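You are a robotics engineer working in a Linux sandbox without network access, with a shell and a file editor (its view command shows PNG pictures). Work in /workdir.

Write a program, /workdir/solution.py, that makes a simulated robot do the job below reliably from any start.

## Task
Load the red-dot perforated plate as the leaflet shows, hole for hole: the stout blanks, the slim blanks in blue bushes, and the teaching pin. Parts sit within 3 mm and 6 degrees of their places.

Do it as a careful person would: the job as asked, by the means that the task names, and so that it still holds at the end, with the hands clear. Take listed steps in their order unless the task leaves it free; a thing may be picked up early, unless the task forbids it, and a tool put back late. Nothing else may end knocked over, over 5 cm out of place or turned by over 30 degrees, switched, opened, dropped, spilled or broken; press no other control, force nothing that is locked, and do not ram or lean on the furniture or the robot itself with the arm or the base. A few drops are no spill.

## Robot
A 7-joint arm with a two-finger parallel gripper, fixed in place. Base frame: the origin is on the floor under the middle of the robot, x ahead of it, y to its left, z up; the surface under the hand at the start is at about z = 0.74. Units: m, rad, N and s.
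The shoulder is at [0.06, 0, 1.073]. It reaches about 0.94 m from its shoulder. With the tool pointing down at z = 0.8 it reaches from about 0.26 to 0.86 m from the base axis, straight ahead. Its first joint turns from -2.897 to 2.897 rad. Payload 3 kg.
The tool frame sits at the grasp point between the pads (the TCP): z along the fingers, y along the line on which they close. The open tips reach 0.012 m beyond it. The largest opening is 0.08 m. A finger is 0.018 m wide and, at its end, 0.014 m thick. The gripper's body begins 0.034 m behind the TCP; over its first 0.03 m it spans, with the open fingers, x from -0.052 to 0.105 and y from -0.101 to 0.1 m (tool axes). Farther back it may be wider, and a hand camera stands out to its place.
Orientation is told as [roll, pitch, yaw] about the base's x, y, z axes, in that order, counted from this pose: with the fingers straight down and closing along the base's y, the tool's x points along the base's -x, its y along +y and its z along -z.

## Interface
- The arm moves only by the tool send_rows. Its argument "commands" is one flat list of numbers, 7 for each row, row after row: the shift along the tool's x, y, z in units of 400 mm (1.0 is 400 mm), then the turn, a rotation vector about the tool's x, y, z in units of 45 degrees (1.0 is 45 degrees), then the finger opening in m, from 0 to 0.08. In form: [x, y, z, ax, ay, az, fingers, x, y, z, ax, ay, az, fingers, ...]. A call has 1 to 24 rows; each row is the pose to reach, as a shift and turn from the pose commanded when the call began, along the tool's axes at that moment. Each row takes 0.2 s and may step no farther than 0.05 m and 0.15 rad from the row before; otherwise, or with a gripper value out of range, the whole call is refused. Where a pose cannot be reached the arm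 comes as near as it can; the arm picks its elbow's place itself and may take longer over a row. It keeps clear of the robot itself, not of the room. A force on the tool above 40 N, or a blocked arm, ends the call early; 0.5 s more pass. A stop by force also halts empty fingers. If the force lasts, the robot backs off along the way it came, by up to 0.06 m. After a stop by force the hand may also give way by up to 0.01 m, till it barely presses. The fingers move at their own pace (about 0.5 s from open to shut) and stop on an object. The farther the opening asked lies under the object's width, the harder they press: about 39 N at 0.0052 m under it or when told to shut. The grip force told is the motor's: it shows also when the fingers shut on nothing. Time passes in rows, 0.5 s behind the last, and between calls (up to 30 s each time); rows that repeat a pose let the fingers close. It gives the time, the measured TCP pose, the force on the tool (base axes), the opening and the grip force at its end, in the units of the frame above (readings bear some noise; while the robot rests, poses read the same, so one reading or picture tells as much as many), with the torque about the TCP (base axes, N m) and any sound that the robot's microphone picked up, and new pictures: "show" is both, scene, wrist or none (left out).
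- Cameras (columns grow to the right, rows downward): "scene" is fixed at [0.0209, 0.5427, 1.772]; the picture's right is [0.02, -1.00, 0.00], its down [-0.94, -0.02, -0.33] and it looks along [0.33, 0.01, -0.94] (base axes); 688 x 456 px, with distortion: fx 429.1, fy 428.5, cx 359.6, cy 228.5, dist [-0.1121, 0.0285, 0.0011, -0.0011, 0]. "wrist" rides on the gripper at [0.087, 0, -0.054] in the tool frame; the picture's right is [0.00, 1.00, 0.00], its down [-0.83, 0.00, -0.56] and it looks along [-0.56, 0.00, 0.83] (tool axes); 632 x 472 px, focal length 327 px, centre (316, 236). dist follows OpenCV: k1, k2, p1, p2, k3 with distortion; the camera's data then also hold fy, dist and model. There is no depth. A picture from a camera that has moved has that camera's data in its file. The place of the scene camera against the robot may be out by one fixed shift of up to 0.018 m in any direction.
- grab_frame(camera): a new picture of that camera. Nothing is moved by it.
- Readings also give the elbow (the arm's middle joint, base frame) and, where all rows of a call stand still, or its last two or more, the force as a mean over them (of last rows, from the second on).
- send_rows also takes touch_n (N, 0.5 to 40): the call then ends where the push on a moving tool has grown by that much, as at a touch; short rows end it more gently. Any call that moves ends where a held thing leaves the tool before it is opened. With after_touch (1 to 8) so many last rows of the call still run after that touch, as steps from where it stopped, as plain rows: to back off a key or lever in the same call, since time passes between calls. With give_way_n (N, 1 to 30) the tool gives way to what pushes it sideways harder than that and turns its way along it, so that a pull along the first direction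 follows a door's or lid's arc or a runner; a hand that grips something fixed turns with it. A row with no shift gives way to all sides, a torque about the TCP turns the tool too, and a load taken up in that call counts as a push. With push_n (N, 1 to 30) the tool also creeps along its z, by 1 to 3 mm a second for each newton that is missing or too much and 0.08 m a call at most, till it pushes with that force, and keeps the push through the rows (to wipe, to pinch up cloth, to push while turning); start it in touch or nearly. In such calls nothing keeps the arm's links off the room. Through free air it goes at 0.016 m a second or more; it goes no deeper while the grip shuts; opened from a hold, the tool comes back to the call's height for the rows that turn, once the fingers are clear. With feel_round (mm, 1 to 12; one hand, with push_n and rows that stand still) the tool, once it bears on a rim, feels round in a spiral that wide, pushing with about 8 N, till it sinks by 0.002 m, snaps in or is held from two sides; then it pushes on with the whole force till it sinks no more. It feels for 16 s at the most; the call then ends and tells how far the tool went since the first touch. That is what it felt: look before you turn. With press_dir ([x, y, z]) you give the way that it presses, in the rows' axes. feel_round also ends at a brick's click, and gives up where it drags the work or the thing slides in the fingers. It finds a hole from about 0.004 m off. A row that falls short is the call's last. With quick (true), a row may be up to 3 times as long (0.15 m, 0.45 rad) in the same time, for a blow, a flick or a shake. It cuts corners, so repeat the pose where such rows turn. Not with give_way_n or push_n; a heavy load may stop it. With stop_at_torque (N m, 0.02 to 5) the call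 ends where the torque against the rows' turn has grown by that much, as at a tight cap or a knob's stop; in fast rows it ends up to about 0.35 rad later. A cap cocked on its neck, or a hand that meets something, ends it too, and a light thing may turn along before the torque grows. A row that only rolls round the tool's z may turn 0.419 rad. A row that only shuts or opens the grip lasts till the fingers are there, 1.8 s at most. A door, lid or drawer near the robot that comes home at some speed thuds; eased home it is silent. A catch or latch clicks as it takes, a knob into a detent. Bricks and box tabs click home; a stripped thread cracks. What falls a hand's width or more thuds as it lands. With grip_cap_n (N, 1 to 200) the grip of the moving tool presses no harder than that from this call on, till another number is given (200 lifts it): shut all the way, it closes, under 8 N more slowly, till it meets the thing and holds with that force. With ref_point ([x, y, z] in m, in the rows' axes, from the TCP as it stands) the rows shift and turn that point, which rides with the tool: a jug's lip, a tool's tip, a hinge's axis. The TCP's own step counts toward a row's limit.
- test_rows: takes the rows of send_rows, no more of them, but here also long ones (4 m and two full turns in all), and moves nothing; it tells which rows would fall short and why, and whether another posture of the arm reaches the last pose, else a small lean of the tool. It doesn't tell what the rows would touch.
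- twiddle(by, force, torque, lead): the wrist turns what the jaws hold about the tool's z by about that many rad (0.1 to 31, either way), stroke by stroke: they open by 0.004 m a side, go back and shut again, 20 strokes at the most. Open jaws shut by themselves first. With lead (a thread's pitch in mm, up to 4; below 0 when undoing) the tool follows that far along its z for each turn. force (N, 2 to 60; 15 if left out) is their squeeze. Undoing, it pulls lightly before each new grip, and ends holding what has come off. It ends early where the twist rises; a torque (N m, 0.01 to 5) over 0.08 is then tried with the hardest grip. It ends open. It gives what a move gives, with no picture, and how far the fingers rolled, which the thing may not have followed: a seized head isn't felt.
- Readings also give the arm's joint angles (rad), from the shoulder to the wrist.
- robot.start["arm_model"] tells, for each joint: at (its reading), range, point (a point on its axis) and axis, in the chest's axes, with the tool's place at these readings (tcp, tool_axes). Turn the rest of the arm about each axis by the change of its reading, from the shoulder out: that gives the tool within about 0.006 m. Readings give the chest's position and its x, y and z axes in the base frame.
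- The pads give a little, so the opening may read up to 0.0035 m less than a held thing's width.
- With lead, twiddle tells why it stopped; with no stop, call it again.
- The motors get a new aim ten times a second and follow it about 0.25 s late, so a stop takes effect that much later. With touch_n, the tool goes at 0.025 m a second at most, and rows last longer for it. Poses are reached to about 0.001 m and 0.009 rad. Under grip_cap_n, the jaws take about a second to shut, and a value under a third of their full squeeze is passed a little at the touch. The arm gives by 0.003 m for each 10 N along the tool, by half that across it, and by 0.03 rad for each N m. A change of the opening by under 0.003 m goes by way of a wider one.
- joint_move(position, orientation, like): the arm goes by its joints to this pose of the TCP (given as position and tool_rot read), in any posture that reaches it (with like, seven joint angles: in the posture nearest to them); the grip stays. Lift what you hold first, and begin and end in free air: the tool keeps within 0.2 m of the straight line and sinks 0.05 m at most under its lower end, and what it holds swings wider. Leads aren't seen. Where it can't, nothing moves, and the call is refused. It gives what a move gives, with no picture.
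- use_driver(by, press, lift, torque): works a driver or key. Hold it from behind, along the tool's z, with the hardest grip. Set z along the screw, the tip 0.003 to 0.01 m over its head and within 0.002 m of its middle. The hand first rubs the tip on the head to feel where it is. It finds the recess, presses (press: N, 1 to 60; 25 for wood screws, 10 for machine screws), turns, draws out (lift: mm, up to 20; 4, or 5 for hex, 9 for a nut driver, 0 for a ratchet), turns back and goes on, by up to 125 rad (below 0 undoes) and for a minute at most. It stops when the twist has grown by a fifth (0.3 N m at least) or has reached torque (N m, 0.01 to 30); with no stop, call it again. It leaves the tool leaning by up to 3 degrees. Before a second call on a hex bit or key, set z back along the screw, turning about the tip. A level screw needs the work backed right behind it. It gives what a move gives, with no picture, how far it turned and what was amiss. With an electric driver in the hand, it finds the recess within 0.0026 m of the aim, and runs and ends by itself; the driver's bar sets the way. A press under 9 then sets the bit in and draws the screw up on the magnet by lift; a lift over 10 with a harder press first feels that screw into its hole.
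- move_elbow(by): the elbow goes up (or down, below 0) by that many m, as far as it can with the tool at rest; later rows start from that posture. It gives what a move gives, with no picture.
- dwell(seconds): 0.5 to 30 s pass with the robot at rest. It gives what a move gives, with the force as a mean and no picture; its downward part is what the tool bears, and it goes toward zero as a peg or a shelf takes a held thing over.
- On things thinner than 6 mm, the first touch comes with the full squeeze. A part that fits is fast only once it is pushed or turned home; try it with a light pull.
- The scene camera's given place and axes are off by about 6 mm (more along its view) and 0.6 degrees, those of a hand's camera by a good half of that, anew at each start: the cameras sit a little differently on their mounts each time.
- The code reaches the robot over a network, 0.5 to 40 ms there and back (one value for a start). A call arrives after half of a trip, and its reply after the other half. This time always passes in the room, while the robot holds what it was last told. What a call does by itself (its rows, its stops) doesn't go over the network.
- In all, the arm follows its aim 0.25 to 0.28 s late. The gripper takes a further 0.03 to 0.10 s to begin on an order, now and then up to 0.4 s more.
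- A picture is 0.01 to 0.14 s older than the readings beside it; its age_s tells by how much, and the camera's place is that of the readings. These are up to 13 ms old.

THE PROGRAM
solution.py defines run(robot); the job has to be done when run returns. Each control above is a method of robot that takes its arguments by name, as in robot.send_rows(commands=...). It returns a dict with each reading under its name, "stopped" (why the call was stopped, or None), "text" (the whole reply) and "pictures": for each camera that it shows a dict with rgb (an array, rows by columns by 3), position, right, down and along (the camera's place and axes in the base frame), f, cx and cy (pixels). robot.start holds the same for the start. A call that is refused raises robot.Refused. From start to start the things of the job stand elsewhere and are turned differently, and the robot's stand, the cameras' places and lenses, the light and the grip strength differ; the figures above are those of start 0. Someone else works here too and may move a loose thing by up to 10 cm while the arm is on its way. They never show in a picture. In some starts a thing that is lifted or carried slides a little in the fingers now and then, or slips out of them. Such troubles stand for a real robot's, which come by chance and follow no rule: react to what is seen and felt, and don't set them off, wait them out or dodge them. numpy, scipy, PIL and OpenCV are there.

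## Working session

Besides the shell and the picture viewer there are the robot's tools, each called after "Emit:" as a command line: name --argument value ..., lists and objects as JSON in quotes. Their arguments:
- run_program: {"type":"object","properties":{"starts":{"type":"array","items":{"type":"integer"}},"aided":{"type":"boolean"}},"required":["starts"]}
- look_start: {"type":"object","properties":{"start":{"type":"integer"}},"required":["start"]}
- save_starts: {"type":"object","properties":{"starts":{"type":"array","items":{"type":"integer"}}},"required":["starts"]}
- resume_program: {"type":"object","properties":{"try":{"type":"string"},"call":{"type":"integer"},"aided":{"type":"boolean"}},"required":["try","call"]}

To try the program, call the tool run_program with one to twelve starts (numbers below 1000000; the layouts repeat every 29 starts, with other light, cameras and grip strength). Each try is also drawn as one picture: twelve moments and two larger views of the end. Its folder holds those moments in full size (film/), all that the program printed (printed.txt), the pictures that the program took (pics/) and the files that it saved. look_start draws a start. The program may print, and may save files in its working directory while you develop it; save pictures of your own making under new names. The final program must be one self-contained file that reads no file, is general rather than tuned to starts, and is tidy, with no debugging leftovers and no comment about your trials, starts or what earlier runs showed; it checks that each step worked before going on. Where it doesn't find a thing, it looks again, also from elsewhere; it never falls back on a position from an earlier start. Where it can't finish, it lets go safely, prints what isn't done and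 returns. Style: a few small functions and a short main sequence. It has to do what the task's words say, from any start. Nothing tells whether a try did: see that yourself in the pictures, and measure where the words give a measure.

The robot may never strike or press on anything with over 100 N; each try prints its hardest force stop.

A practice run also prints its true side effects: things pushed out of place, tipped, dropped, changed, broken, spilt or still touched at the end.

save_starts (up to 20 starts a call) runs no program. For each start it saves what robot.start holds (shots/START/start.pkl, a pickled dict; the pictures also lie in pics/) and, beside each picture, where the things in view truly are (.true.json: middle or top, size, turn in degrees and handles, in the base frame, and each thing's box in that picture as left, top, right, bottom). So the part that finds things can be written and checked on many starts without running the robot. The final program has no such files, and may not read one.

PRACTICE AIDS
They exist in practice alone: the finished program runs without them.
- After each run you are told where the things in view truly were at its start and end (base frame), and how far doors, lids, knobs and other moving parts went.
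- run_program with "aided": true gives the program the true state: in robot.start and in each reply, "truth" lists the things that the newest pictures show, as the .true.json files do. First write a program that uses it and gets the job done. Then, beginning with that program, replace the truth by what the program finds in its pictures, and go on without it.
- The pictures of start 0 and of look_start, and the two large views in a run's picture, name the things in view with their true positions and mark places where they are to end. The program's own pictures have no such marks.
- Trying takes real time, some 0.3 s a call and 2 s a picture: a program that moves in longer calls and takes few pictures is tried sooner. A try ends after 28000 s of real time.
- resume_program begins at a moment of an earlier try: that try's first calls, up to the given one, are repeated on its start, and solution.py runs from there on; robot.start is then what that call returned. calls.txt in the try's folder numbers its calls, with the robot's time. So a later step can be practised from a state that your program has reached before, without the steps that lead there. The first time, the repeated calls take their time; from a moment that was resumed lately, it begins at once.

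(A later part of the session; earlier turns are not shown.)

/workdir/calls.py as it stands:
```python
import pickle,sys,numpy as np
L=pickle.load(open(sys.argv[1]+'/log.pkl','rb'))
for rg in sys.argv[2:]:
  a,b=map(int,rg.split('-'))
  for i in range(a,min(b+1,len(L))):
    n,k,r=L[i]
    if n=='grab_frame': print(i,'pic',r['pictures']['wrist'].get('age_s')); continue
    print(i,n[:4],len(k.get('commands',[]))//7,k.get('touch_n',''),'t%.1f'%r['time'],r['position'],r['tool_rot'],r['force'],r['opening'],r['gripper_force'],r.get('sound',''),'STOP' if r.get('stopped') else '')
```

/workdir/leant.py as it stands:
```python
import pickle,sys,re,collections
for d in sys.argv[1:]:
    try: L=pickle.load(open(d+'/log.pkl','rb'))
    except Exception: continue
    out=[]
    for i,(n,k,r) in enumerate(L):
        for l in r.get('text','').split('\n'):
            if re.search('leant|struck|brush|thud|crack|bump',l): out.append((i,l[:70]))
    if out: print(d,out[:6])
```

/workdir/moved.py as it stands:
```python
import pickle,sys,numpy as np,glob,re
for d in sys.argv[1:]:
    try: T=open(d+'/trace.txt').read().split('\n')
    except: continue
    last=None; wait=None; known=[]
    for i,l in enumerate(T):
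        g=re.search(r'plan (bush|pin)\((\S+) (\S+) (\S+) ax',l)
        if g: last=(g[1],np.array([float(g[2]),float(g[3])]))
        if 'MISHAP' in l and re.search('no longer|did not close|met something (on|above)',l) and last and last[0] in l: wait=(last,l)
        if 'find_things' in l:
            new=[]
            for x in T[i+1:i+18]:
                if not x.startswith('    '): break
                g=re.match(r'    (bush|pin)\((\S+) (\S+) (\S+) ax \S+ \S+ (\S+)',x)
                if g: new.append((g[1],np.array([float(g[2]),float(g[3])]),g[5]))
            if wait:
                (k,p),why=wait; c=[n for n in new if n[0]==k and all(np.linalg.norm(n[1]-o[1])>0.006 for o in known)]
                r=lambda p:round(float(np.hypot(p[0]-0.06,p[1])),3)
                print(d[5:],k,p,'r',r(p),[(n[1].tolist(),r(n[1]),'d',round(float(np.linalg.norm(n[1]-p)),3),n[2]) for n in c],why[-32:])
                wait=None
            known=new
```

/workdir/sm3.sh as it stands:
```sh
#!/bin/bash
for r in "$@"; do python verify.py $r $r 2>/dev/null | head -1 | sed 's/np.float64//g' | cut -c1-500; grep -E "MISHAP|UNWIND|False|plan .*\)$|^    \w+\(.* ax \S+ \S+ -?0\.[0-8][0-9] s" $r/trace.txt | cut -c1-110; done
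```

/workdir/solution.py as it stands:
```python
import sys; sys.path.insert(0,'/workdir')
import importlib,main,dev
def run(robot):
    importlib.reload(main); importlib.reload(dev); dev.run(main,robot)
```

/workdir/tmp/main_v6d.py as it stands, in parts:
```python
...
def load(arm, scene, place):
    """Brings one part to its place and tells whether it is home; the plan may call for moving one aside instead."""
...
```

Emit:
run_program --starts '[110,112,113,114,115,118,121,127]' --aided true

```text
start 110: the program ran to its end; ended at 634 s after 376 calls; force stops 0; side effects: none; picture: runs/038_start110/film.png
truly, at the start (base frame, m): stout carbide blank middle [0.686, 0.36, 0.796], turned 58.0 degrees; stout carbide blank middle [0.663, 0.322, 0.796], turned 58.0 degrees; stout carbide blank middle [0.64, 0.285, 0.796], turned 58.0 degrees; teaching pin middle [0.452, 0.135, 0.781], turned 126.0 degrees; reducing bush middle [0.551, 0.237, 0.756], turned -101.0 degrees; slim carbide blank middle [0.683, -0.09, 0.786], turned 93.0 degrees; reducing bush middle [0.754, -0.208, 0.756], turned 160.0 degrees; slim carbide blank middle [0.685, -0.134, 0.786], turned 93.0 degrees; reducing bush middle [0.664, -0.283, 0.756], turned 93.0 degrees; slim carbide blank middle [0.688, -0.178, 0.786], turned 93.0 degrees; reducing bush middle [0.574, -0.121, 0.756], turned 37.0 degrees; slim carbide blank middle [0.69, -0.222, 0.786], turned 93.0 degrees; red-dot perforated plate middle [0.655, 0.085, 0.767], turned -90.0 degrees; narrow blank holder middle [0.675, 0.341, 0.755], turned -122.0 degrees
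truly, at the end (base frame, m): stout carbide blank middle [0.714, 0.131, 0.805], turned 40.0 degrees; stout carbide blank middle [0.714, 0.085, 0.805], turned 38.0 degrees; stout carbide blank middle [0.713, 0.039, 0.805], turned 36.0 degrees; teaching pin middle [0.597, 0.039, 0.796], turned 106.0 degrees; reducing bush middle [0.643, 0.155, 0.775], turned -154.0 degrees; slim carbide blank middle [0.644, 0.155, 0.795], turned 71.0 degrees; reducing bush middle [0.643, 0.061, 0.775], turned 34.0 degrees; slim carbide blank middle [0.644, 0.109, 0.795], turned 65.0 degrees; reducing bush middle [0.644, 0.017, 0.775], turned -146.0 degrees; slim carbide blank middle [0.643, 0.061, 0.795], turned 81.0 degrees; reducing bush middle [0.644, 0.109, 0.775], turned -13.0 degrees; slim carbide blank middle [0.644, 0.017, 0.795], turned 109.0 degrees; narrow blank holder middle [0.675, 0.341, 0.755], turned -122.0 degrees
The plate is loaded.

start 112: the program ran to its end; ended at 594 s after 350 calls; force stops 1, the hardest at 40 N; side effects: none; picture: runs/038_start112/film.png
truly, at the start (base frame, m): stout carbide blank middle [0.703, 0.241, 0.796], turned 109.0 degrees; stout carbide blank middle [0.717, 0.2, 0.796], turned 109.0 degrees; stout carbide blank middle [0.731, 0.158, 0.796], turned 109.0 degrees; teaching pin middle [0.564, 0.244, 0.781], turned -119.0 degrees; reducing bush middle [0.636, -0.484, 0.756], turned 75.0 degrees; slim carbide blank middle [0.689, -0.291, 0.786], turned 81.0 degrees; reducing bush middle [0.817, -0.287, 0.756], turned -88.0 degrees; slim carbide blank middle [0.682, -0.334, 0.786], turned 81.0 degrees; reducing bush middle [0.472, -0.25, 0.756], turned 35.0 degrees; slim carbide blank middle [0.675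, -0.378, 0.786], turned 81.0 degrees; reducing bush middle [0.517, -0.26, 0.756], turned 46.0 degrees; slim carbide blank middle [0.668, -0.421, 0.786], turned 81.0 degrees; wide blank holder middle [0.652, -0.352, 0.755], turned -99.0 degrees; red-dot perforated plate middle [0.655, -0.065, 0.767], turned -90.0 degrees
truly, at the end (base frame, m): stout carbide blank middle [0.713, -0.019, 0.805], turned 93.0 degrees; stout carbide blank middle [0.713, -0.065, 0.805], turned 86.0 degrees; stout carbide blank middle [0.714, -0.111, 0.805], turned 69.0 degrees; teaching pin middle [0.597, -0.111, 0.796], turned -161.0 degrees; reducing bush middle [0.643, -0.133, 0.775], turned 97.0 degrees; slim carbide blank middle [0.643, 0.004, 0.795], turned 72.0 degrees; reducing bush middle [0.644, -0.088, 0.775], turned -66.0 degrees; slim carbide blank middle [0.643, -0.041, 0.795], turned 65.0 degrees; reducing bush middle [0.643, -0.041, 0.775], turned 3.0 degrees; slim carbide blank middle [0.644, -0.089, 0.795], turned 82.0 degrees; reducing bush middle [0.643, 0.004, 0.775], turned 55.0 degrees; slim carbide blank middle [0.643, -0.133, 0.795], turned 109.0 degrees; narrow blank holder middle [0.71, 0.221, 0.755], turned -71.0 degrees; box of nitrile gloves middle [0.955, 0.375, 0.773], turned -86.0 degrees; leaflet middle [0.888, 0.015, 0.873], turned -90.0 degrees
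The plate is loaded.

start 113: the program ran to its end; ended at 822 s after 439 calls; force stops 0; side effects: none; picture: runs/038_start113/film.png
truly, at the start (base frame, m): stout carbide blank middle [0.707, 0.49, 0.796], turned 92.0 degrees; stout carbide blank middle [0.709, 0.446, 0.796], turned 92.0 degrees; stout carbide blank middle [0.71, 0.402, 0.796], turned 92.0 degrees; teaching pin middle [0.626, 0.545, 0.781], turned 74.0 degrees; reducing bush middle [0.461, 0.081, 0.756], turned 10.0 degrees; slim carbide blank middle [0.667, 0.02, 0.786], turned 90.0 degrees; reducing bush middle [0.727, -0.015, 0.756], turned 167.0 degrees; slim carbide blank middle [0.667, -0.024, 0.786], turned 90.0 degrees; reducing bush middle [0.462, 0.202, 0.756], turned 164.0 degrees; slim carbide blank middle [0.667, -0.068, 0.786], turned 90.0 degrees; reducing bush middle [0.67, -0.178, 0.756], turned 100.0 degrees; slim carbide blank middle [0.667, -0.112, 0.786], turned 90.0 degrees; narrow blank holder middle [0.708, 0.468, 0.755], turned -88.0 degrees; red-dot perforated plate middle [0.655, 0.185, 0.767], turned -90.0 degrees
truly, at the end (base frame, m): stout carbide blank middle [0.713, 0.231, 0.805], turned 84.0 degrees; stout carbide blank middle [0.713, 0.185, 0.805], turned 96.0 degrees; stout carbide blank middle [0.713, 0.14, 0.805], turned 66.0 degrees; teaching pin middle [0.597, 0.139, 0.796], turned 172.0 degrees; reducing bush middle [0.642, 0.162, 0.775], turned 22.0 degrees; slim carbide blank middle [0.644, 0.254, 0.795], turned 77.0 degrees; reducing bush middle [0.644, 0.208, 0.775], turned 128.0 degrees; reducing bush middle [0.644, 0.254, 0.775], turned 130.0 degrees; slim carbide blank middle [0.642, 0.162, 0.795], turned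 84.0 degrees; reducing bush middle [0.644, 0.117, 0.775], turned 96.0 degrees; slim carbide blank middle [0.644, 0.117, 0.795], turned 111.0 degrees; narrow blank holder middle [0.708, 0.468, 0.755], turned -88.0 degrees
Looking again: the bush is not in the fingers.
Looking again: the pin is not in the fingers.
The plate is loaded.

start 114: the program ran to its end; ended at 556 s after 317 calls; force stops 0; side effects: none; picture: runs/038_start114/film.png
truly, at the start (base frame, m): stout carbide blank middle [0.23, 0.66, 0.796], turned 127.0 degrees; stout carbide blank middle [0.256, 0.625, 0.796], turned 127.0 degrees; stout carbide blank middle [0.283, 0.59, 0.796], turned 127.0 degrees; teaching pin middle [0.415, 0.667, 0.781], turned 19.0 degrees; reducing bush middle [0.45, 0.275, 0.756], turned 140.0 degrees; slim carbide blank middle [0.669, 0.366, 0.786], turned 135.0 degrees; reducing bush middle [0.514, 0.316, 0.756], turned -57.0 degrees; slim carbide blank middle [0.7, 0.335, 0.786], turned 135.0 degrees; reducing bush middle [0.361, 0.486, 0.756], turned -29.0 degrees; slim carbide blank middle [0.731, 0.304, 0.786], turned 135.0 degrees; reducing bush middle [0.743, 0.43, 0.756], turned 22.0 degrees; slim carbide blank middle [0.762, 0.273, 0.786], turned 135.0 degrees; red-dot perforated plate middle [0.509, 0.488, 0.767], turned -45.0 degrees; wide blank holder middle [0.697, 0.301, 0.755], turned -45.0 degrees
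truly, at the end (base frame, m): stout carbide blank middle [0.518, 0.562, 0.805], turned 102.0 degrees; stout carbide blank middle [0.55, 0.529, 0.805], turned 107.0 degrees; stout carbide blank middle [0.583, 0.497, 0.805], turned 101.0 degrees; teaching pin middle [0.5, 0.415, 0.796], turned 0.0 degrees; reducing bush middle [0.517, 0.463, 0.775], turned 147.0 degrees; slim carbide blank middle [0.452, 0.528, 0.795], turned 123.0 degrees; reducing bush middle [0.484, 0.496, 0.775], turned -111.0 degrees; slim carbide blank middle [0.484, 0.496, 0.795], turned 105.0 degrees; reducing bush middle [0.452, 0.528, 0.775], turned -33.0 degrees; slim carbide blank middle [0.517, 0.462, 0.795], turned 133.0 degrees; reducing bush middle [0.55, 0.431, 0.775], turned 95.0 degrees; slim carbide blank middle [0.55, 0.431, 0.795], turned 152.0 degrees; narrow blank holder middle [0.243, 0.642, 0.755], turned -53.0 degrees
The plate is loaded.

start 115: the program ran to its end; ended at 582 s after 334 calls; force stops 0; side effects: none; picture: runs/038_start115/film.png
truly, at the start (base frame, m): stout carbide blank middle [0.523, 0.269, 0.796], turned 128.0 degrees; stout carbide blank middle [0.55, 0.234, 0.796], turned 128.0 degrees; stout carbide blank middle [0.577, 0.2, 0.796], turned 128.0 degrees; teaching pin middle [0.695, 0.308, 0.781], turned -38.0 degrees; reducing bush middle [0.773, -0.328, 0.756], turned -84.0 degrees; slim carbide blank middle [0.612, -0.228, 0.786], turned 97.0 degrees; reducing bush middle [0.734, -0.188, 0.756], turned -16.0 degrees; slim carbide blank middle [0.617, -0.272, 0.786], turned 97.0 degrees; reducing bush middle [0.736, -0.266, 0.756], turned 150.0 degrees; slim carbide blank middle [0.623, -0.316, 0.786], turned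 97.0 degrees; reducing bush middle [0.745, -0.425, 0.756], turned 77.0 degrees; slim carbide blank middle [0.628, -0.359, 0.786], turned 97.0 degrees; wide blank holder middle [0.593, -0.297, 0.755], turned -83.0 degrees; red-dot perforated plate middle [0.655, -0.015, 0.767], turned -90.0 degrees
truly, at the end (base frame, m): stout carbide blank middle [0.714, 0.032, 0.805], turned 107.0 degrees; stout carbide blank middle [0.714, -0.015, 0.805], turned 90.0 degrees; stout carbide blank middle [0.713, -0.061, 0.805], turned 74.0 degrees; teaching pin middle [0.596, -0.06, 0.796], turned -75.0 degrees; reducing bush middle [0.642, -0.038, 0.775], turned -29.0 degrees; slim carbide blank middle [0.643, 0.054, 0.795], turned 73.0 degrees; reducing bush middle [0.643, 0.055, 0.775], turned -50.0 degrees; reducing bush middle [0.644, 0.008, 0.775], turned 76.0 degrees; slim carbide blank middle [0.642, -0.039, 0.795], turned 83.0 degrees; reducing bush middle [0.643, -0.084, 0.775], turned 136.0 degrees; slim carbide blank middle [0.643, -0.083, 0.795], turned 127.0 degrees; narrow blank holder middle [0.536, 0.251, 0.755], turned -52.0 degrees
The plate is loaded.

start 118: the program ran to its end; ended at 813 s after 446 calls; force stops 0; side effects: none; picture: runs/038_start118/film.png
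truly, at the start (base frame, m): stout carbide blank middle [0.302, 0.608, 0.796], turned 164.0 degrees; stout carbide blank middle [0.344, 0.596, 0.796], turned 164.0 degrees; stout carbide blank middle [0.386, 0.584, 0.796], turned 164.0 degrees; teaching pin middle [0.46, 0.646, 0.781], turned 48.0 degrees; reducing bush middle [0.547, 0.288, 0.756], turned 86.0 degrees; slim carbide blank middle [0.695, 0.322, 0.786], turned 135.0 degrees; reducing bush middle [0.638, 0.341, 0.75], turned 23.0 degrees; slim carbide blank middle [0.726, 0.291, 0.786], turned 135.0 degrees; reducing bush middle [0.755, 0.338, 0.756], turned 178.0 degrees; slim carbide blank middle [0.757, 0.26, 0.786], turned 135.0 degrees; reducing bush middle [0.709, 0.135, 0.756], turned -87.0 degrees; slim carbide blank middle [0.788, 0.228, 0.786], turned 135.0 degrees; narrow blank holder middle [0.323, 0.602, 0.755], turned -16.0 degrees
truly, at the end (base frame, m): stout carbide blank middle [0.553, 0.526, 0.805], turned 143.0 degrees; stout carbide blank middle [0.586, 0.494, 0.805], turned 132.0 degrees; stout carbide blank middle [0.619, 0.461, 0.805], turned 121.0 degrees; teaching pin middle [0.536, 0.378, 0.796], turned 40.0 degrees; reducing bush middle [0.487, 0.493, 0.775], turned 80.0 degrees; slim carbide blank middle [0.487, 0.493, 0.795], turned 118.0 degrees; reducing bush middle [0.585, 0.395, 0.775], turned -121.0 degrees; slim carbide blank middle [0.52, 0.46, 0.795], turned 116.0 degrees; reducing bush middle [0.52, 0.46, 0.775], turned 157.0 degrees; slim carbide blank middle [0.552, 0.429, 0.795], turned 139.0 degrees; reducing bush middle [0.552, 0.428, 0.775], turned -85.0 degrees; slim carbide blank middle [0.585, 0.395, 0.795], turned 160.0 degrees; narrow blank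 holder middle [0.323, 0.602, 0.755], turned -16.0 degrees
Looking again: the fingers did not close on the bush.
The plate is loaded.

start 121: the program ran to its end; ended at 632 s after 342 calls; force stops 0; side effects: none; picture: runs/038_start121/film.png
truly, at the start (base frame, m): stout carbide blank middle [0.694, 0.232, 0.796], turned 84.0 degrees; stout carbide blank middle [0.69, 0.188, 0.796], turned 84.0 degrees; stout carbide blank middle [0.686, 0.144, 0.796], turned 84.0 degrees; teaching pin middle [0.762, 0.012, 0.781], turned -130.0 degrees; reducing bush middle [0.844, -0.401, 0.756], turned 112.0 degrees; slim carbide blank middle [0.684, -0.263, 0.786], turned 96.0 degrees; reducing bush middle [0.514, -0.33, 0.756], turned 26.0 degrees; slim carbide blank middle [0.688, -0.307, 0.786], turned 96.0 degrees; reducing bush middle [0.66, -0.203, 0.756], turned 137.0 degrees; slim carbide blank middle [0.693, -0.351, 0.786], turned 96.0 degrees; reducing bush middle [0.77, -0.393, 0.756], turned 173.0 degrees; slim carbide blank middle [0.697, -0.394, 0.786], turned 96.0 degrees; red-dot perforated plate middle [0.655, -0.065, 0.767], turned -90.0 degrees; narrow blank holder middle [0.692, 0.21, 0.755], turned -96.0 degrees
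truly, at the end (base frame, m): stout carbide blank middle [0.713, -0.018, 0.805], turned 75.0 degrees; stout carbide blank middle [0.713, -0.065, 0.805], turned 74.0 degrees; stout carbide blank middle [0.713, -0.111, 0.805], turned 56.0 degrees; teaching pin middle [0.596, -0.112, 0.796], turned -120.0 degrees; reducing bush middle [0.643, -0.134, 0.775], turned -113.0 degrees; slim carbide blank middle [0.644, 0.003, 0.795], turned 73.0 degrees; reducing bush middle [0.643, -0.041, 0.775], turned -8.0 degrees; slim carbide blank middle [0.643, -0.042, 0.795], turned 49.0 degrees; reducing bush middle [0.644, 0.003, 0.775], turned 70.0 degrees; slim carbide blank middle [0.643, -0.087, 0.795], turned 156.0 degrees; reducing bush middle [0.643, -0.088, 0.775], turned 170.0 degrees; slim carbide blank middle [0.643, -0.134, 0.795], turned 120.0 degrees; narrow blank holder middle [0.692, 0.21, 0.755], turned -96.0 degrees; box of nitrile gloves middle [0.955, 0.375, 0.773], turned -86.0 degrees
Looking again: the bush is not in the fingers.
The plate is loaded.

start 127: the program ran to its end; ended at 674 s after 370 calls; force stops 0; side effects: none; picture: runs/038_start127/film.png
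truly, at the start (base frame, m): stout carbide blank middle [0.378, 0.741, 0.796], turned 121.0 degrees; stout carbide blank middle [0.401, 0.704, 0.796], turned 121.0 degrees; stout carbide blank middle [0.424, 0.666, 0.796], turned 121.0 degrees; teaching pin middle [0.466, 0.803, 0.781], turned 65.0 degrees; reducing bush middle [0.838, 0.361, 0.756], turned -101.0 degrees; slim carbide blank middle [0.684, 0.325, 0.786], turned 126.0 degrees; reducing bush middle [0.804, 0.28, 0.756], turned 57.0 degrees; slim carbide blank middle [0.71, 0.289, 0.786], turned 126.0 degrees; reducing bush middle [0.738, 0.414, 0.756], turned 93.0 degrees; slim carbide blank middle [0.736, 0.253, 0.786], turned 126.0 degrees; reducing bush middle [0.513, 0.24, 0.756], turned 13.0 degrees; slim carbide blank middle [0.762, 0.218, 0.786], turned 126.0 degrees
truly, at the end (base frame, m): stout carbide blank middle [0.517, 0.562, 0.805], turned 146.0 degrees; stout carbide blank middle [0.551, 0.529, 0.805], turned 116.0 degrees; stout carbide blank middle [0.583, 0.497, 0.805], turned 97.0 degrees; teaching pin middle [0.5, 0.414, 0.796], turned 22.0 degrees; reducing bush middle [0.518, 0.464, 0.775], turned -21.0 degrees; slim carbide blank middle [0.452, 0.528, 0.795], turned 123.0 degrees; reducing bush middle [0.549, 0.431, 0.775], turned 111.0 degrees; slim carbide blank middle [0.485, 0.496, 0.795], turned 106.0 degrees; reducing bush middle [0.452, 0.528, 0.775], turned 120.0 degrees; slim carbide blank middle [0.518, 0.464, 0.795], turned 134.0 degrees; reducing bush middle [0.485, 0.496, 0.775], turned -29.0 degrees; slim carbide blank middle [0.55, 0.43, 0.795], turned 145.0 degrees; narrow blank holder middle [0.39, 0.722, 0.755], turned -59.0 degrees
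Looking again: the bush is no longer where it was.
The plate is loaded.
```

```bash
cd /workdir; ./sm3.sh runs/038_start* | grep -v is_home; python leant.py runs/038*; python - <<'E'
import pickle
L=pickle.load(open('/workdir/runs/038_start112/log.pkl','rb'))
for i,(n,k,r) in enumerate(L):
    if 'hardest' in r.get('text',''): print(i,r['stopped'],{a:b for a,b in k.items() if a!='commands'}); break
import os; os.system(f'python calls.py runs/038_start112 {i-4}-{i+3}')
E
grep -E "plan|stop@" runs/038_start112/trace.txt | cut -c1-170 | grep -B1 stop@ | head; python moved.py runs/03[78]*
```

```text
runs/038_start110 OK max off 1.5 max tilt 0
runs/038_start112 OK max off 1.9 max tilt 0
runs/038_start113 OK max off 1.8 max tilt 0
[160] MISHAP the bush is not in the fingers
[349] MISHAP the pin is not in the fingers
    pin(0.4850 0.6413 0.7504 ax -0.49 -0.87 0.01 s0.88)
runs/038_start114 OK max off 1.4 max tilt 0
runs/038_start115 OK max off 1.7 max tilt 0
runs/038_start118 OK max off 1.1 max tilt 0
    bush(0.6309 0.3565 0.7503 ax 0.39 -0.92 -0.02 s0.89)
[34 5.5s] plan bush(0.6309 0.3565 0.7503 ax 0.39 -0.92 -0.02 s0.89) down 0.010 [8.5] pick [0.6375 0.341  0.754
    bush(0.5625 0.1216 0.7459 ax -0.86 0.49 0.16 s0.91)
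[199] MISHAP the fingers did not close on the bush
    bush(0.5623 0.1217 0.7464 ax -0.86 0.49 0.15 s0.92)
runs/038_start121 OK max off 1.4 max tilt 0
[179] MISHAP the bush is not in the fingers
runs/038_start127 OK max off 1.4 max tilt 0
[171] MISHAP the bush is no longer where it was
192 pic 0.076
193 send 8 6 t338.6 [0.6422, -0.1323, 0.8165] [0.006, -0.002, 0.831] [-0.6, -0.2, -0.6] 0.02 36.2  
194 send 3  t339.7 [0.644, -0.1327, 0.8155] [0.006, -0.002, 0.831] [-0.6, 0.1, -0.5] 0.02 36.1  
195 send 10 8 t341.1 [0.6439, -0.1336, 0.8112] [0.006, -0.002, 0.831] [-0.8, 0.7, 0.9] 0.02 35.9  STOP
196 send 4  t347.4 [0.643, -0.133, 0.7923] [0.0, 0.002, 0.819] [-0.9, -0.9, 0.1] 0.02 36.1  STOP
197 send 5  t349.1 [0.643, -0.133, 0.7923] [0.0, 0.002, 0.819] [0.3, 0.2, -0.3] 0.0281 0.0  
198 send 7  t351.0 [0.6429, -0.133, 0.8419] [0.0, 0.002, 0.819] [0.6, -0.6, 0.4] 0.0281 0.1  
199 pic 0.101
196 stopped in row 4: the force on the tool passed its limit at 40 N (the readings are from after the stop); the commanded pose is now the measured one {'push_n': 6, 'feel_round': 2, 'press_dir': [0.0019999986666669333, -0.0059999520001408, 0.9999800000906665]}
[178 0.9s] plan bush(0.6362 -0.4836 0.7401 ax -0.00 0.00 1.00 s0.86) [0.0] pick [ 0.6362 -0.4836  0.7726  0.4518 -0.    ] place [ 0.6437 -0.1334  0.7938  0.8253  0.    ] 
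   stop@195 stopped in row 4: the force on the tool changed by as much as was asked; the commanded pos [-0.8, 0.7, 0.9]
   stop@196 stopped in row 4: the force on the tool passed its limit at 40 N (the readings are from af [-0.9, -0.9, 0.1]
[199 1.1s] plan slim(0.6886 -0.2906 0.7461 ax -0.00 -0.00 1.00 s0.66) [0.0] pick [ 0.6886 -0.2906  0.8121  0.517  -0.    ] place [0.6436 0.0051 0.821  0.3588 0.    ] seat
   stop@221 stopped in row 16: the force on the tool changed by as much as was asked; the commanded po [-0.4, 0.0, 0.0]
037_start99 bush [ 0.8351 -0.2402] r 0.811 [([0.905, -0.2779], 0.89, 'd', 0.079, '1.00')] ingers did not close on the bush
038_start118 bush [0.7547 0.338 ] r 0.773 [([0.7266, 0.3835], 0.769, 'd', 0.053, '1.00')] ingers did not close on the bush
038_start127 bush [0.8047 0.2801] r 0.796 [([0.8539, 0.2297], 0.826, 'd', 0.07, '1.00')] e bush is no longer where it was
```

```bash
cd /workdir; cat stress.py; cp stress.py solution.py; python -m py_compile solution.py
```

```text
"""development only: the real program, but some parts are let fall on their way"""
import sys; sys.path.insert(0,'/workdir')
import numpy as np, main as m, dev
from scipy.spatial.transform import Rotation as R
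SEED=1; PROB=0.4
def run(robot):
    import importlib; importlib.reload(m); importlib.reload(dev)
    rng=np.random.default_rng(int(abs(robot.start['position'][0]*1e4+robot.start['joint_angles'][0]*1e3 if 'joint_angles' in robot.start else robot.start['position'][0]*1e4))+SEED)
    i0=m.insert; done=set()
    def insert(arm,scene,place,yaw):
        if place in done or rng.random()>PROB: done.add(place); return i0(arm,scene,place,yaw)
        done.add(place); f0=arm.follow
        def follow(poses,**o):
            d=np.linalg.norm(poses[:,:2]-poses[0,:2],axis=1); k0=int(np.argmax(d>0.02))
            k=int(rng.integers(max(k0-1,0),len(poses))); rows=poses[:k+2]
            if k>12: f0(poses[:k-6]); rows=poses[k-6:k+2]
            sh=(rows[:,:3]-arm.tcp)@arm.axes/0.4; tu=R.from_matrix(arm.axes.T@m.tool_axes(rows)).as_rotvec()/(np.pi/4)
            op=np.zeros(len(rows)); op[-3:]=m.PARTS[place[0]].width+0.004
            arm.reading=arm.robot.send_rows(commands=np.c_[sh,tu,op].ravel().tolist()); arm.yaw=rows[-1,3]
            arm.held=None; arm.opening=op[-1]; del arm.follow
            raise m.Mishap('DROPPED %s at row %d/%d'%(place[0],k,len(poses)))
        arm.follow=follow
        i0(arm,scene,place,yaw)
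    m.insert=insert
    dev.run(m,robot)
```

Emit:
run_program --starts '[130,133,136,139,141,143,147]' --aided true

```text
start 130: the program ran to its end; ended at 1469 s after 744 calls; force stops 0; side effects: none; picture: runs/039_start130/film.png
truly, at the start (base frame, m): stout carbide blank middle [0.364, 0.774, 0.796], turned 97.0 degrees; stout carbide blank middle [0.369, 0.73, 0.796], turned 97.0 degrees; stout carbide blank middle [0.374, 0.686, 0.796], turned 97.0 degrees; teaching pin middle [0.185, 0.633, 0.781], turned -179.0 degrees; reducing bush middle [0.627, 0.152, 0.756], turned 132.0 degrees; slim carbide blank middle [0.654, 0.396, 0.786], turned 135.0 degrees; reducing bush middle [0.575, 0.254, 0.756], turned -49.0 degrees; slim carbide blank middle [0.685, 0.365, 0.786], turned 135.0 degrees; reducing bush middle [0.804, 0.458, 0.756], turned 27.0 degrees; slim carbide blank middle [0.716, 0.334, 0.786], turned 135.0 degrees; reducing bush middle [0.44, 0.29, 0.756], turned -3.0 degrees; slim carbide blank middle [0.748, 0.304, 0.786], turned 135.0 degrees
truly, at the end (base frame, m): stout carbide blank middle [0.55, 0.53, 0.805], turned 36.0 degrees; stout carbide blank middle [0.518, 0.562, 0.805], turned 171.0 degrees; stout carbide blank middle [0.583, 0.496, 0.805], turned 76.0 degrees; teaching pin middle [0.185, 0.633, 0.781], turned -179.0 degrees; reducing bush middle [0.517, 0.465, 0.775], turned 158.0 degrees; slim carbide blank middle [0.453, 0.529, 0.795], turned 121.0 degrees; reducing bush middle [0.485, 0.497, 0.775], turned -67.0 degrees; slim carbide blank middle [0.485, 0.498, 0.795], turned 104.0 degrees; reducing bush middle [0.55, 0.43, 0.775], turned 138.0 degrees; slim carbide blank middle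 [0.59, 0.378, 0.744], turned 136.0 degrees; reducing bush middle [0.453, 0.528, 0.775], turned -13.0 degrees; slim carbide blank middle [0.549, 0.43, 0.795], turned 148.0 degrees
Looking again: DROPPED stout at row 12/13.
Looking again: DROPPED slim at row 8/11.
Looking again: the fingers did not close on the slim.
Looking again: the hand met something on its way to the slim.
Looking again: no slim is in sight and within reach.
Looking again: the hand met something on its way to the slim.
Looking again: the hand met something above the slim.
Looking again: no slim is in sight and within reach.
Looking again: no slim is in sight and within reach.
Looking again: no slim is in sight and within reach.
Not done: no slim is home in row 3, column 5 from the red dot.
Not done: no pin is home in row 1, column 6 from the red dot.

start 133: the program ran to its end; ended at 1244 s after 617 calls; force stops 0; side effects: none; picture: runs/039_start133/film.png
truly, at the start (base frame, m): stout carbide blank middle [0.601, 0.37, 0.796], turned 89.0 degrees; stout carbide blank middle [0.6, 0.326, 0.796], turned 89.0 degrees; stout carbide blank middle [0.599, 0.282, 0.796], turned 89.0 degrees; teaching pin middle [0.641, 0.511, 0.781], turned 28.0 degrees; reducing bush middle [0.428, 0.023, 0.756], turned -28.0 degrees; slim carbide blank middle [0.695, -0.104, 0.786], turned 85.0 degrees; reducing bush middle [0.828, -0.225, 0.756], turned 130.0 degrees; slim carbide blank middle [0.692, -0.148, 0.786], turned 85.0 degrees; reducing bush middle [0.778, -0.161, 0.756], turned -81.0 degrees; slim carbide blank middle [0.688, -0.192, 0.786], turned 85.0 degrees; reducing bush middle [0.552, -0.263, 0.756], turned 22.0 degrees; slim carbide blank middle [0.685,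 -0.236, 0.786], turned 85.0 degrees; wide blank holder middle [0.663, -0.168, 0.755], turned -95.0 degrees
truly, at the end (base frame, m): stout carbide blank middle [0.714, 0.131, 0.805], turned 66.0 degrees; stout carbide blank middle [0.714, 0.086, 0.805], turned 60.0 degrees; stout carbide blank middle [0.714, 0.04, 0.805], turned 59.0 degrees; teaching pin middle [0.641, 0.511, 0.781], turned 28.0 degrees; reducing bush middle [0.644, 0.154, 0.775], turned -53.0 degrees; slim carbide blank middle [0.695, -0.104, 0.786], turned 85.0 degrees; reducing bush middle [0.654, -0.059, 0.749], turned -71.0 degrees; slim carbide blank middle [0.692, -0.148, 0.786], turned 85.0 degrees; reducing bush middle [0.643, 0.108, 0.775], turned -6.0 degrees; slim carbide blank middle [0.688, -0.192, 0.786], turned 85.0 degrees; reducing bush middle [0.643, 0.062, 0.775], turned 39.0 degrees; slim carbide blank middle [0.685, -0.236, 0.786], turned 85.0 degrees
Looking again: DROPPED stout at row 2/12.
Looking again: DROPPED bush at row 14/35.
Looking again: DROPPED bush at row 14/15.
Looking again: the hand met something on its way to the bush.
Looking again: no bush is in sight and within reach.
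Looking again: no bush is in sight and within reach.
Looking again: no bush is in sight and within reach.
Looking again: no bush is in sight and within reach.
Looking again: no bush is in sight and within reach.
Looking again: no bush is in sight and within reach.
Looking again: no bush is in sight and within reach.
Not done: no bush is home in row 3, column 7 from the red dot.
Not done: no slim is home in row 3, column 1 from the red dot.
Not done: no slim is home in row 3, column 3 from the red dot.
Not done: no slim is home in row 3, column 5 from the red dot.
Not done: no slim is home in row 3, column 7 from the red dot.
Not done: no pin is home in row 1, column 6 from the red dot.

start 136: the program ran to its end; ended at 1882 s after 895 calls; force stops 0; side effects: none; picture: runs/039_start136/film.png
truly, at the start (base frame, m): stout carbide blank middle [0.663, 0.317, 0.796], turned 99.0 degrees; stout carbide blank middle [0.67, 0.273, 0.796], turned 99.0 degrees; stout carbide blank middle [0.677, 0.23, 0.796], turned 99.0 degrees; teaching pin middle [0.543, 0.281, 0.781], turned -61.0 degrees; reducing bush middle [0.783, -0.216, 0.756], turned 109.0 degrees; slim carbide blank middle [0.715, -0.199, 0.786], turned 89.0 degrees; reducing bush middle [0.622, -0.141, 0.756], turned -12.0 degrees; slim carbide blank middle [0.714, -0.243, 0.786], turned 89.0 degrees; reducing bush middle [0.5, -0.365, 0.756], turned -87.0 degrees; slim carbide blank middle [0.713, -0.287, 0.786], turned 89.0 degrees; reducing bush middle [0.486, -0.12, 0.756], turned -20.0 degrees; slim carbide blank middle [0.712, -0.331, 0.786], turned 89.0 degrees
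truly, at the end (base frame, m): stout carbide blank middle [0.712, 0.081, 0.805], turned 139.0 degrees; stout carbide blank middle [0.713, 0.036, 0.805], turned 78.0 degrees; stout carbide blank middle [0.712, -0.01, 0.805], turned 71.0 degrees; teaching pin middle [0.595, -0.01, 0.796], turned -36.0 degrees; reducing bush middle [0.644, -0.034, 0.775], turned -112.0 degrees; slim carbide blank middle [0.642, 0.105, 0.795], turned 75.0 degrees; reducing bush middle [0.642, 0.105, 0.775], turned -4.0 degrees; slim carbide blank middle [0.642, 0.012, 0.795], turned 2.0 degrees; reducing bush middle [0.642, 0.012, 0.775], turned -51.0 degrees; slim carbide blank middle [0.643, 0.058, 0.795], turned 44.0 degrees; reducing bush middle [0.643, 0.058, 0.775], turned -68.0 degrees; slim carbide blank middle [0.644, -0.034, 0.795], turned 106.0 degrees; narrow blank holder middle [0.666, 0.295, 0.755], turned -81.0 degrees
Looking again: DROPPED stout at row 7/11.
Looking again: DROPPED bush at row 12/25.
Looking again: DROPPED slim at row 7/14.
Looking again: the slim does not go into its hole.
Looking again: the slim is no longer where it was.
Looking again: the slim does not go into its hole.
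Looking again: the pin is not in the fingers.
The plate is loaded.

start 139: the program ran to its end; ended at 1229 s after 613 calls; force stops 0; side effects: none; picture: runs/039_start139/film.png
truly, at the start (base frame, m): stout carbide blank middle [0.686, 0.36, 0.796], turned 58.0 degrees; stout carbide blank middle [0.663, 0.322, 0.796], turned 58.0 degrees; stout carbide blank middle [0.64, 0.285, 0.796], turned 58.0 degrees; teaching pin middle [0.452, 0.135, 0.781], turned 126.0 degrees; reducing bush middle [0.551, 0.237, 0.756], turned -101.0 degrees; slim carbide blank middle [0.683, -0.09, 0.786], turned 93.0 degrees; reducing bush middle [0.754, -0.208, 0.756], turned 160.0 degrees; slim carbide blank middle [0.685, -0.134, 0.786], turned 93.0 degrees; reducing bush middle [0.664, -0.283, 0.756], turned 93.0 degrees; slim carbide blank middle [0.688, -0.178, 0.786], turned 93.0 degrees; reducing bush middle [0.574, -0.121, 0.756], turned 37.0 degrees; slim carbide blank middle [0.69, -0.222, 0.786], turned 93.0 degrees; red-dot perforated plate middle [0.655, 0.085, 0.767], turned -90.0 degrees; wide blank holder middle [0.66, -0.158, 0.755], turned -87.0 degrees; narrow blank holder middle [0.675, 0.341, 0.755], turned -122.0 degrees
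truly, at the end (base frame, m): stout carbide blank middle [0.714, 0.132, 0.805], turned 34.0 degrees; stout carbide blank middle [0.713, 0.085, 0.805], turned 38.0 degrees; stout carbide blank middle [0.714, 0.039, 0.805], turned 36.0 degrees; teaching pin middle [0.597, 0.039, 0.796], turned 105.0 degrees; reducing bush middle [0.644, 0.154, 0.775], turned -152.0 degrees; slim carbide blank middle [0.644, 0.155, 0.795], turned 70.0 degrees; reducing bush middle [0.643, 0.016, 0.775], turned 10.0 degrees; slim carbide blank middle [0.643, 0.108, 0.795], turned 58.0 degrees; reducing bush middle [0.643, 0.061, 0.775], turned 154.0 degrees; slim carbide blank middle [0.642, 0.017, 0.795], turned 82.0 degrees; reducing bush middle [0.643, 0.108, 0.775], turned -14.0 degrees; slim carbide blank middle [0.643, 0.061, 0.795], turned 107.0 degrees; narrow blank holder middle [0.675, 0.341, 0.755], turned -122.0 degrees
Looking again: the fingers did not close on the bush.
Looking again: DROPPED bush at row 18/20.
Looking again: DROPPED slim at row 8/12.
Looking again: the fingers did not close on the slim.
The plate is loaded.

start 141: the program ran to its end; ended at 1478 s after 731 calls; force stops 0; side effects: none; picture: runs/039_start141/film.png
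truly, at the start (base frame, m): stout carbide blank middle [0.703, 0.241, 0.796], turned 109.0 degrees; stout carbide blank middle [0.717, 0.2, 0.796], turned 109.0 degrees; stout carbide blank middle [0.731, 0.158, 0.796], turned 109.0 degrees; teaching pin middle [0.564, 0.244, 0.781], turned -119.0 degrees; reducing bush middle [0.636, -0.484, 0.756], turned 75.0 degrees; slim carbide blank middle [0.689, -0.291, 0.786], turned 81.0 degrees; reducing bush middle [0.817, -0.287, 0.756], turned -88.0 degrees; slim carbide blank middle [0.682, -0.334, 0.786], turned 81.0 degrees; reducing bush middle [0.472, -0.25, 0.756], turned 35.0 degrees; slim carbide blank middle [0.675, -0.378, 0.786], turned 81.0 degrees; reducing bush middle [0.517, -0.26, 0.756], turned 46.0 degrees; slim carbide blank middle [0.668, -0.421, 0.786], turned 81.0 degrees; red-dot perforated plate middle [0.655, -0.065, 0.767], turned -90.0 degrees; wide blank holder middle [0.652, -0.352, 0.755], turned -99.0 degrees
truly, at the end (base frame, m): stout carbide blank middle [0.714, -0.019, 0.805], turned 20.0 degrees; stout carbide blank middle [0.714, -0.065, 0.805], turned 87.0 degrees; stout carbide blank middle [0.713, -0.111, 0.805], turned -163.0 degrees; teaching pin middle [0.597, -0.112, 0.796], turned -162.0 degrees; reducing bush middle [0.644, -0.134, 0.775], turned 133.0 degrees; slim carbide blank middle [0.643, 0.003, 0.795], turned 60.0 degrees; reducing bush middle [0.643, -0.088, 0.775], turned -67.0 degrees; slim carbide blank middle [0.644, -0.041, 0.795], turned 48.0 degrees; reducing bush middle [0.644, -0.041, 0.775], turned 11.0 degrees; slim carbide blank middle [0.643, -0.087, 0.795], turned 11.0 degrees; reducing bush middle [0.643, 0.003, 0.775], turned 23.0 degrees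; slim carbide blank middle [0.644, -0.133, 0.795], turned 97.0 degrees; narrow blank holder middle [0.711, 0.221, 0.755], turned -71.0 degrees; box of nitrile gloves middle [0.971, 0.377, 0.773], turned -91.0 degrees; leaflet middle [0.888, 0.015, 0.873], turned -90.0 degrees
Looking again: DROPPED stout at row 12/13.
Looking again: DROPPED stout at row 3/12.
Looking again: DROPPED stout at row 4/12.
Looking again: DROPPED bush at row 3/13.
Looking again: DROPPED bush at row 4/12.
Looking again: DROPPED bush at row 11/16.
Looking again: DROPPED slim at row 8/13.
Looking again: DROPPED slim at row 11/12.
The plate is loaded.

start 143: the program ran to its end; ended at 1357 s after 662 calls; force stops 0; side effects: none; picture: runs/039_start143/film.png
truly, at the start (base frame, m): stout carbide blank middle [0.23, 0.66, 0.796], turned 127.0 degrees; stout carbide blank middle [0.256, 0.625, 0.796], turned 127.0 degrees; stout carbide blank middle [0.283, 0.59, 0.796], turned 127.0 degrees; teaching pin middle [0.415, 0.667, 0.781], turned 19.0 degrees; reducing bush middle [0.45, 0.275, 0.756], turned 140.0 degrees; slim carbide blank middle [0.669, 0.366, 0.786], turned 135.0 degrees; reducing bush middle [0.514, 0.316, 0.756], turned -57.0 degrees; slim carbide blank middle [0.7, 0.335, 0.786], turned 135.0 degrees; reducing bush middle [0.361, 0.486, 0.756], turned -29.0 degrees; slim carbide blank middle [0.731, 0.304, 0.786], turned 135.0 degrees; reducing bush middle [0.743, 0.43, 0.756], turned 22.0 degrees; slim carbide blank middle [0.762, 0.273, 0.786], turned 135.0 degrees; narrow blank holder middle [0.243, 0.642, 0.755], turned -53.0 degrees
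truly, at the end (base frame, m): stout carbide blank middle [0.55, 0.529, 0.805], turned 110.0 degrees; stout carbide blank middle [0.583, 0.496, 0.805], turned 98.0 degrees; stout carbide blank middle [0.518, 0.562, 0.805], turned 55.0 degrees; teaching pin middle [0.415, 0.667, 0.781], turned 19.0 degrees; reducing bush middle [0.485, 0.496, 0.775], turned 87.0 degrees; slim carbide blank middle [0.669, 0.366, 0.786], turned 135.0 degrees; reducing bush middle [0.517, 0.463, 0.775], turned -170.0 degrees; slim carbide blank middle [0.7, 0.335, 0.786], turned 135.0 degrees; reducing bush middle [0.451, 0.528, 0.775], turned -33.0 degrees; slim carbide blank middle [0.731, 0.304, 0.786], turned 135.0 degrees; reducing bush middle [0.722, 0.376, 0.749], turned 48.0 degrees; slim carbide blank middle [0.762, 0.273, 0.786], turned 135.0 degrees
Looking again: the stout is not in the fingers.
Looking again: DROPPED stout at row 3/15.
Looking again: DROPPED bush at row 7/12.
Looking again: DROPPED bush at row 9/15.
Looking again: the hand met something on its way to the bush.
Looking again: the hand met something on its way to the bush.
Looking again: no bush is in sight and within reach.
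Looking again: no bush is in sight and within reach.
Looking again: no bush is in sight and within reach.
Looking again: no bush is in sight and within reach.
Looking again: no bush is in sight and within reach.
Looking again: no bush is in sight and within reach.
Not done: no bush is home in row 3, column 7 from the red dot.
Not done: no slim is home in row 3, column 1 from the red dot.
Not done: no slim is home in row 3, column 3 from the red dot.
Not done: no slim is home in row 3, column 5 from the red dot.
Not done: no slim is home in row 3, column 7 from the red dot.
Not done: no pin is home in row 1, column 6 from the red dot.

start 147: the program ran to its end; ended at 2048 s after 994 calls; force stops 0; side effects: none; picture: runs/039_start147/film.png
truly, at the start (base frame, m): stout carbide blank middle [0.302, 0.608, 0.796], turned 164.0 degrees; stout carbide blank middle [0.344, 0.596, 0.796], turned 164.0 degrees; stout carbide blank middle [0.386, 0.584, 0.796], turned 164.0 degrees; teaching pin middle [0.46, 0.646, 0.781], turned 48.0 degrees; reducing bush middle [0.547, 0.288, 0.756], turned 86.0 degrees; slim carbide blank middle [0.695, 0.322, 0.786], turned 135.0 degrees; reducing bush middle [0.638, 0.341, 0.75], turned 23.0 degrees; slim carbide blank middle [0.726, 0.291, 0.786], turned 135.0 degrees; reducing bush middle [0.755, 0.338, 0.756], turned 178.0 degrees; slim carbide blank middle [0.757, 0.26, 0.786], turned 135.0 degrees; reducing bush middle [0.709, 0.135, 0.756], turned -87.0 degrees; slim carbide blank middle [0.788, 0.228, 0.786], turned 135.0 degrees; wide blank holder middle [0.722, 0.256, 0.755], turned -45.0 degrees; red-dot perforated plate middle [0.544, 0.453, 0.767], turned -45.0 degrees
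truly, at the end (base frame, m): stout carbide blank middle [0.587, 0.492, 0.805], turned 145.0 degrees; stout carbide blank middle [0.553, 0.525, 0.805], turned 163.0 degrees; stout carbide blank middle [0.618, 0.459, 0.805], turned 112.0 degrees; teaching pin middle [0.535, 0.377, 0.796], turned 103.0 degrees; reducing bush middle [0.487, 0.49, 0.775], turned 74.0 degrees; slim carbide blank middle [0.488, 0.49, 0.795], turned -116.0 degrees; reducing bush middle [0.552, 0.426, 0.775], turned -92.0 degrees; slim carbide blank middle [0.552, 0.426, 0.795], turned 134.0 degrees; reducing bush middle [0.521, 0.458, 0.775], turned 167.0 degrees; slim carbide blank middle [0.521, 0.458, 0.795], turned 114.0 degrees; reducing bush middle [0.585, 0.393, 0.775], turned 149.0 degrees; slim carbide blank middle [0.585, 0.393, 0.795], turned 46.0 degrees; narrow blank holder middle [0.322, 0.602, 0.755], turned -15.0 degrees
Looking again: DROPPED stout at row 2/12.
Looking again: DROPPED stout at row 7/12.
Looking again: DROPPED stout at row 14/38.
Looking again: DROPPED bush at row 13/14.
Looking again: DROPPED slim at row 2/12.
Looking again: DROPPED slim at row 6/12.
Looking again: DROPPED pin at row 15/26.
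The plate is loaded.
```

```bash
cd /workdir; for s in 130 133 143; do echo == $s; grep -E "MISHAP|UNWIND|plan .*(\)$|ax \S+ \S+ -?0\.[0-8][0-9] s)|^    \w+\(.* ax \S+ \S+ -?0\.[0-8][0-9] s" runs/039_start$s/trace.txt | cut -c1-215 | tail -n 24; done
```

```text
== 130
    slim(-0.0106 0.8423 0.7431 ax -0.69 -0.73 0.01 s0.60)
[406 4.6s] plan slim(-0.0106 0.8423 0.7431 ax -0.69 -0.73 0.01 s0.60) [53.8, 3.8] pick [-0.0549  0.7954  0.7564  3.9561  0.7716] place [ 0.5146  0.4604  0.8195  0.9425 -0.7854] seat
[421] MISHAP the fingers did not close on the slim
    slim(0.6180 0.4067 0.7435 ax -0.70 -0.72 0.01 s0.70)
[453 3.8s] plan slim(0.6180 0.4067 0.7435 ax -0.70 -0.72 0.01 s0.70) [53.3] pick [ 0.5736  0.3608  0.7565  0.8014 -0.5968] place [0.2191 0.4776 0.8039 1.8944 0.9599] slim(0.2204 0.4737 0.7400 ax 0.00 0.00 1.00 s0.70
[459] MISHAP the hand met something on its way to the slim
    slim(0.6179 0.4069 0.7446 ax -0.70 -0.72 0.01 s0.68)
[489] MISHAP no slim is in sight and within reach
    slim(0.5620 0.3490 0.7451 ax 0.70 0.72 -0.01 s0.70)
    slim(0.0835 0.9321 0.7441 ax 0.66 0.75 -0.05 s0.54)
[537 7.2s] plan slim(0.6176 0.4065 0.7445 ax -0.70 -0.72 0.01 s0.70) [55.0, 54.7, inf] pick [ 0.5746  0.362   0.7547  0.8019 -0.1668] place [ 0.2015  0.4627  0.7547  0.5236 -0.1745] slim(0.2551 0.4937 0.7437 ax -0.8
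[545] MISHAP the hand met something on its way to the slim
    slim(0.6182 0.4065 0.7433 ax -0.70 -0.72 0.02 s0.67)
    slim(0.5177 0.5810 0.7556 ax 0.70 -0.71 -0.01 s0.60)
[593 6.2s] plan slim(0.5740 0.5242 0.7552 ax -0.70 0.71 0.01 s0.60) [60.7, 57.8] pick [0.5286 0.57   0.7681 2.3522 0.7801] place [ 0.5148  0.4603  0.8193  0.9422 -0.7854] seat
[597] MISHAP the hand met something above the slim
    slim(0.6180 0.4067 0.7435 ax -0.70 -0.72 0.01 s0.72)
[646] MISHAP no slim is in sight and within reach
    slim(0.5623 0.3491 0.7441 ax 0.69 0.72 0.00 s0.67)
    slim(0.5224 0.5853 0.7554 ax 0.70 -0.70 0.11 s0.45)
[694] MISHAP no slim is in sight and within reach
    slim(0.6182 0.4070 0.7444 ax -0.70 -0.72 0.01 s0.65)
    slim(0.0403 0.8885 0.7455 ax 0.69 0.72 -0.02 s0.46)
[742] MISHAP no slim is in sight and within reach
== 133
[48] MISHAP DROPPED stout at row 2/12
[182] MISHAP DROPPED bush at row 14/35
[251] MISHAP DROPPED bush at row 14/15
    bush(0.6384 -0.0631 0.7472 ax 0.96 0.26 0.15 s0.91)
[303 4.2s] plan bush(0.6384 -0.0631 0.7472 ax 0.96 0.26 0.15 s0.91) [56.8] pick [ 0.6652 -0.0559  0.7562  0.2628  0.1132] place [0.4351 0.3467 0.7564 0.5236 0.111 ] bush(0.4110 0.3328 0.7473 ax 0.86 0.49 0.15 s0.91)
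[310] MISHAP the hand met something on its way to the bush
    bush(0.6386 -0.0630 0.7473 ax 0.96 0.26 0.15 s0.91)
[340] MISHAP no bush is in sight and within reach
    bush(0.6384 -0.0630 0.7474 ax 0.96 0.26 0.15 s0.90)
[370] MISHAP no bush is in sight and within reach
[412] UNWIND [-2.559, 0.668, 1.957, 2.292, -0.489, 1.534, 0.476]
    bush(0.6383 -0.0631 0.7467 ax 0.96 0.25 0.14 s0.90)
[420] MISHAP no bush is in sight and within reach
    bush(0.6383 -0.0631 0.7469 ax 0.96 0.25 0.15 s0.90)
[468] MISHAP no bush is in sight and within reach
    bush(0.6385 -0.0631 0.7468 ax 0.95 0.26 0.15 s0.91)
[516] MISHAP no bush is in sight and within reach
    bush(0.6385 -0.0629 0.7464 ax 0.95 0.26 0.15 s0.91)
[564] MISHAP no bush is in sight and within reach
[566] UNWIND [-0.377, -0.764, 1.216, 2.272, 0.56, 1.58, -0.552]
    bush(0.6384 -0.0630 0.7468 ax 0.96 0.26 0.15 s0.91)
[615] MISHAP no bush is in sight and within reach
== 143
[110] MISHAP DROPPED stout at row 3/15
[230] MISHAP DROPPED bush at row 7/12
    bush(0.3867 0.2772 0.7464 ax 0.54 0.83 0.16 s0.88)
[292] MISHAP DROPPED bush at row 9/15
    bush(0.3864 0.2772 0.7472 ax 0.55 0.82 0.16 s0.90)
    bush(0.7376 0.3700 0.7467 ax -0.92 0.36 0.15 s0.78)
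[322 7.7s] plan bush(0.3864 0.2772 0.7472 ax 0.55 0.82 0.16 s0.90) [3.2, 55.0] pick [0.4033 0.3026 0.7567 0.9859 0.7164] place [ 0.5165  0.46    0.7971  1.3418 -0.6981] seat
[342 6.4s] plan bush(0.7376 0.3700 0.7467 ax -0.92 0.36 0.15 s0.78) [55.0] pick [ 0.7126  0.3797  0.756   2.7695 -0.0679] place [ 0.5271  0.204   0.7564  1.0472 -0.0635] bush(0.5136 0.1807 0.7473 ax 0.49 0.86 0.15 s
[349] MISHAP the hand met something on its way to the bush
    bush(0.7376 0.3700 0.7468 ax -0.92 0.36 0.16 s0.78)
[380 6.8s] plan bush(0.7376 0.3700 0.7468 ax -0.92 0.36 0.16 s0.78) down 0.010 [54.9] pick [ 0.7213  0.3763  0.7545 -0.3696 -0.0176] place [ 0.5195  0.1941  0.7546 -0.5236 -0.0237] bush(0.5347 0.1853 0.7470 ax -0.86
[390] MISHAP the hand met something on its way to the bush
    bush(0.7377 0.3698 0.7472 ax -0.92 0.36 0.15 s0.79)
[420] MISHAP no bush is in sight and within reach
    bush(0.7377 0.3699 0.7468 ax -0.92 0.36 0.15 s0.80)
[468] MISHAP no bush is in sight and within reach
    bush(0.7374 0.3695 0.7475 ax -0.92 0.36 0.14 s0.77)
[516] MISHAP no bush is in sight and within reach
    bush(0.7380 0.3702 0.7452 ax -0.92 0.37 0.14 s0.80)
[564] MISHAP no bush is in sight and within reach
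    bush(0.7377 0.3699 0.7467 ax -0.92 0.36 0.14 s0.80)
[612] MISHAP no bush is in sight and within reach
    bush(0.7377 0.3697 0.7475 ax -0.92 0.36 0.15 s0.79)
[660] MISHAP no bush is in sight and within reach
```

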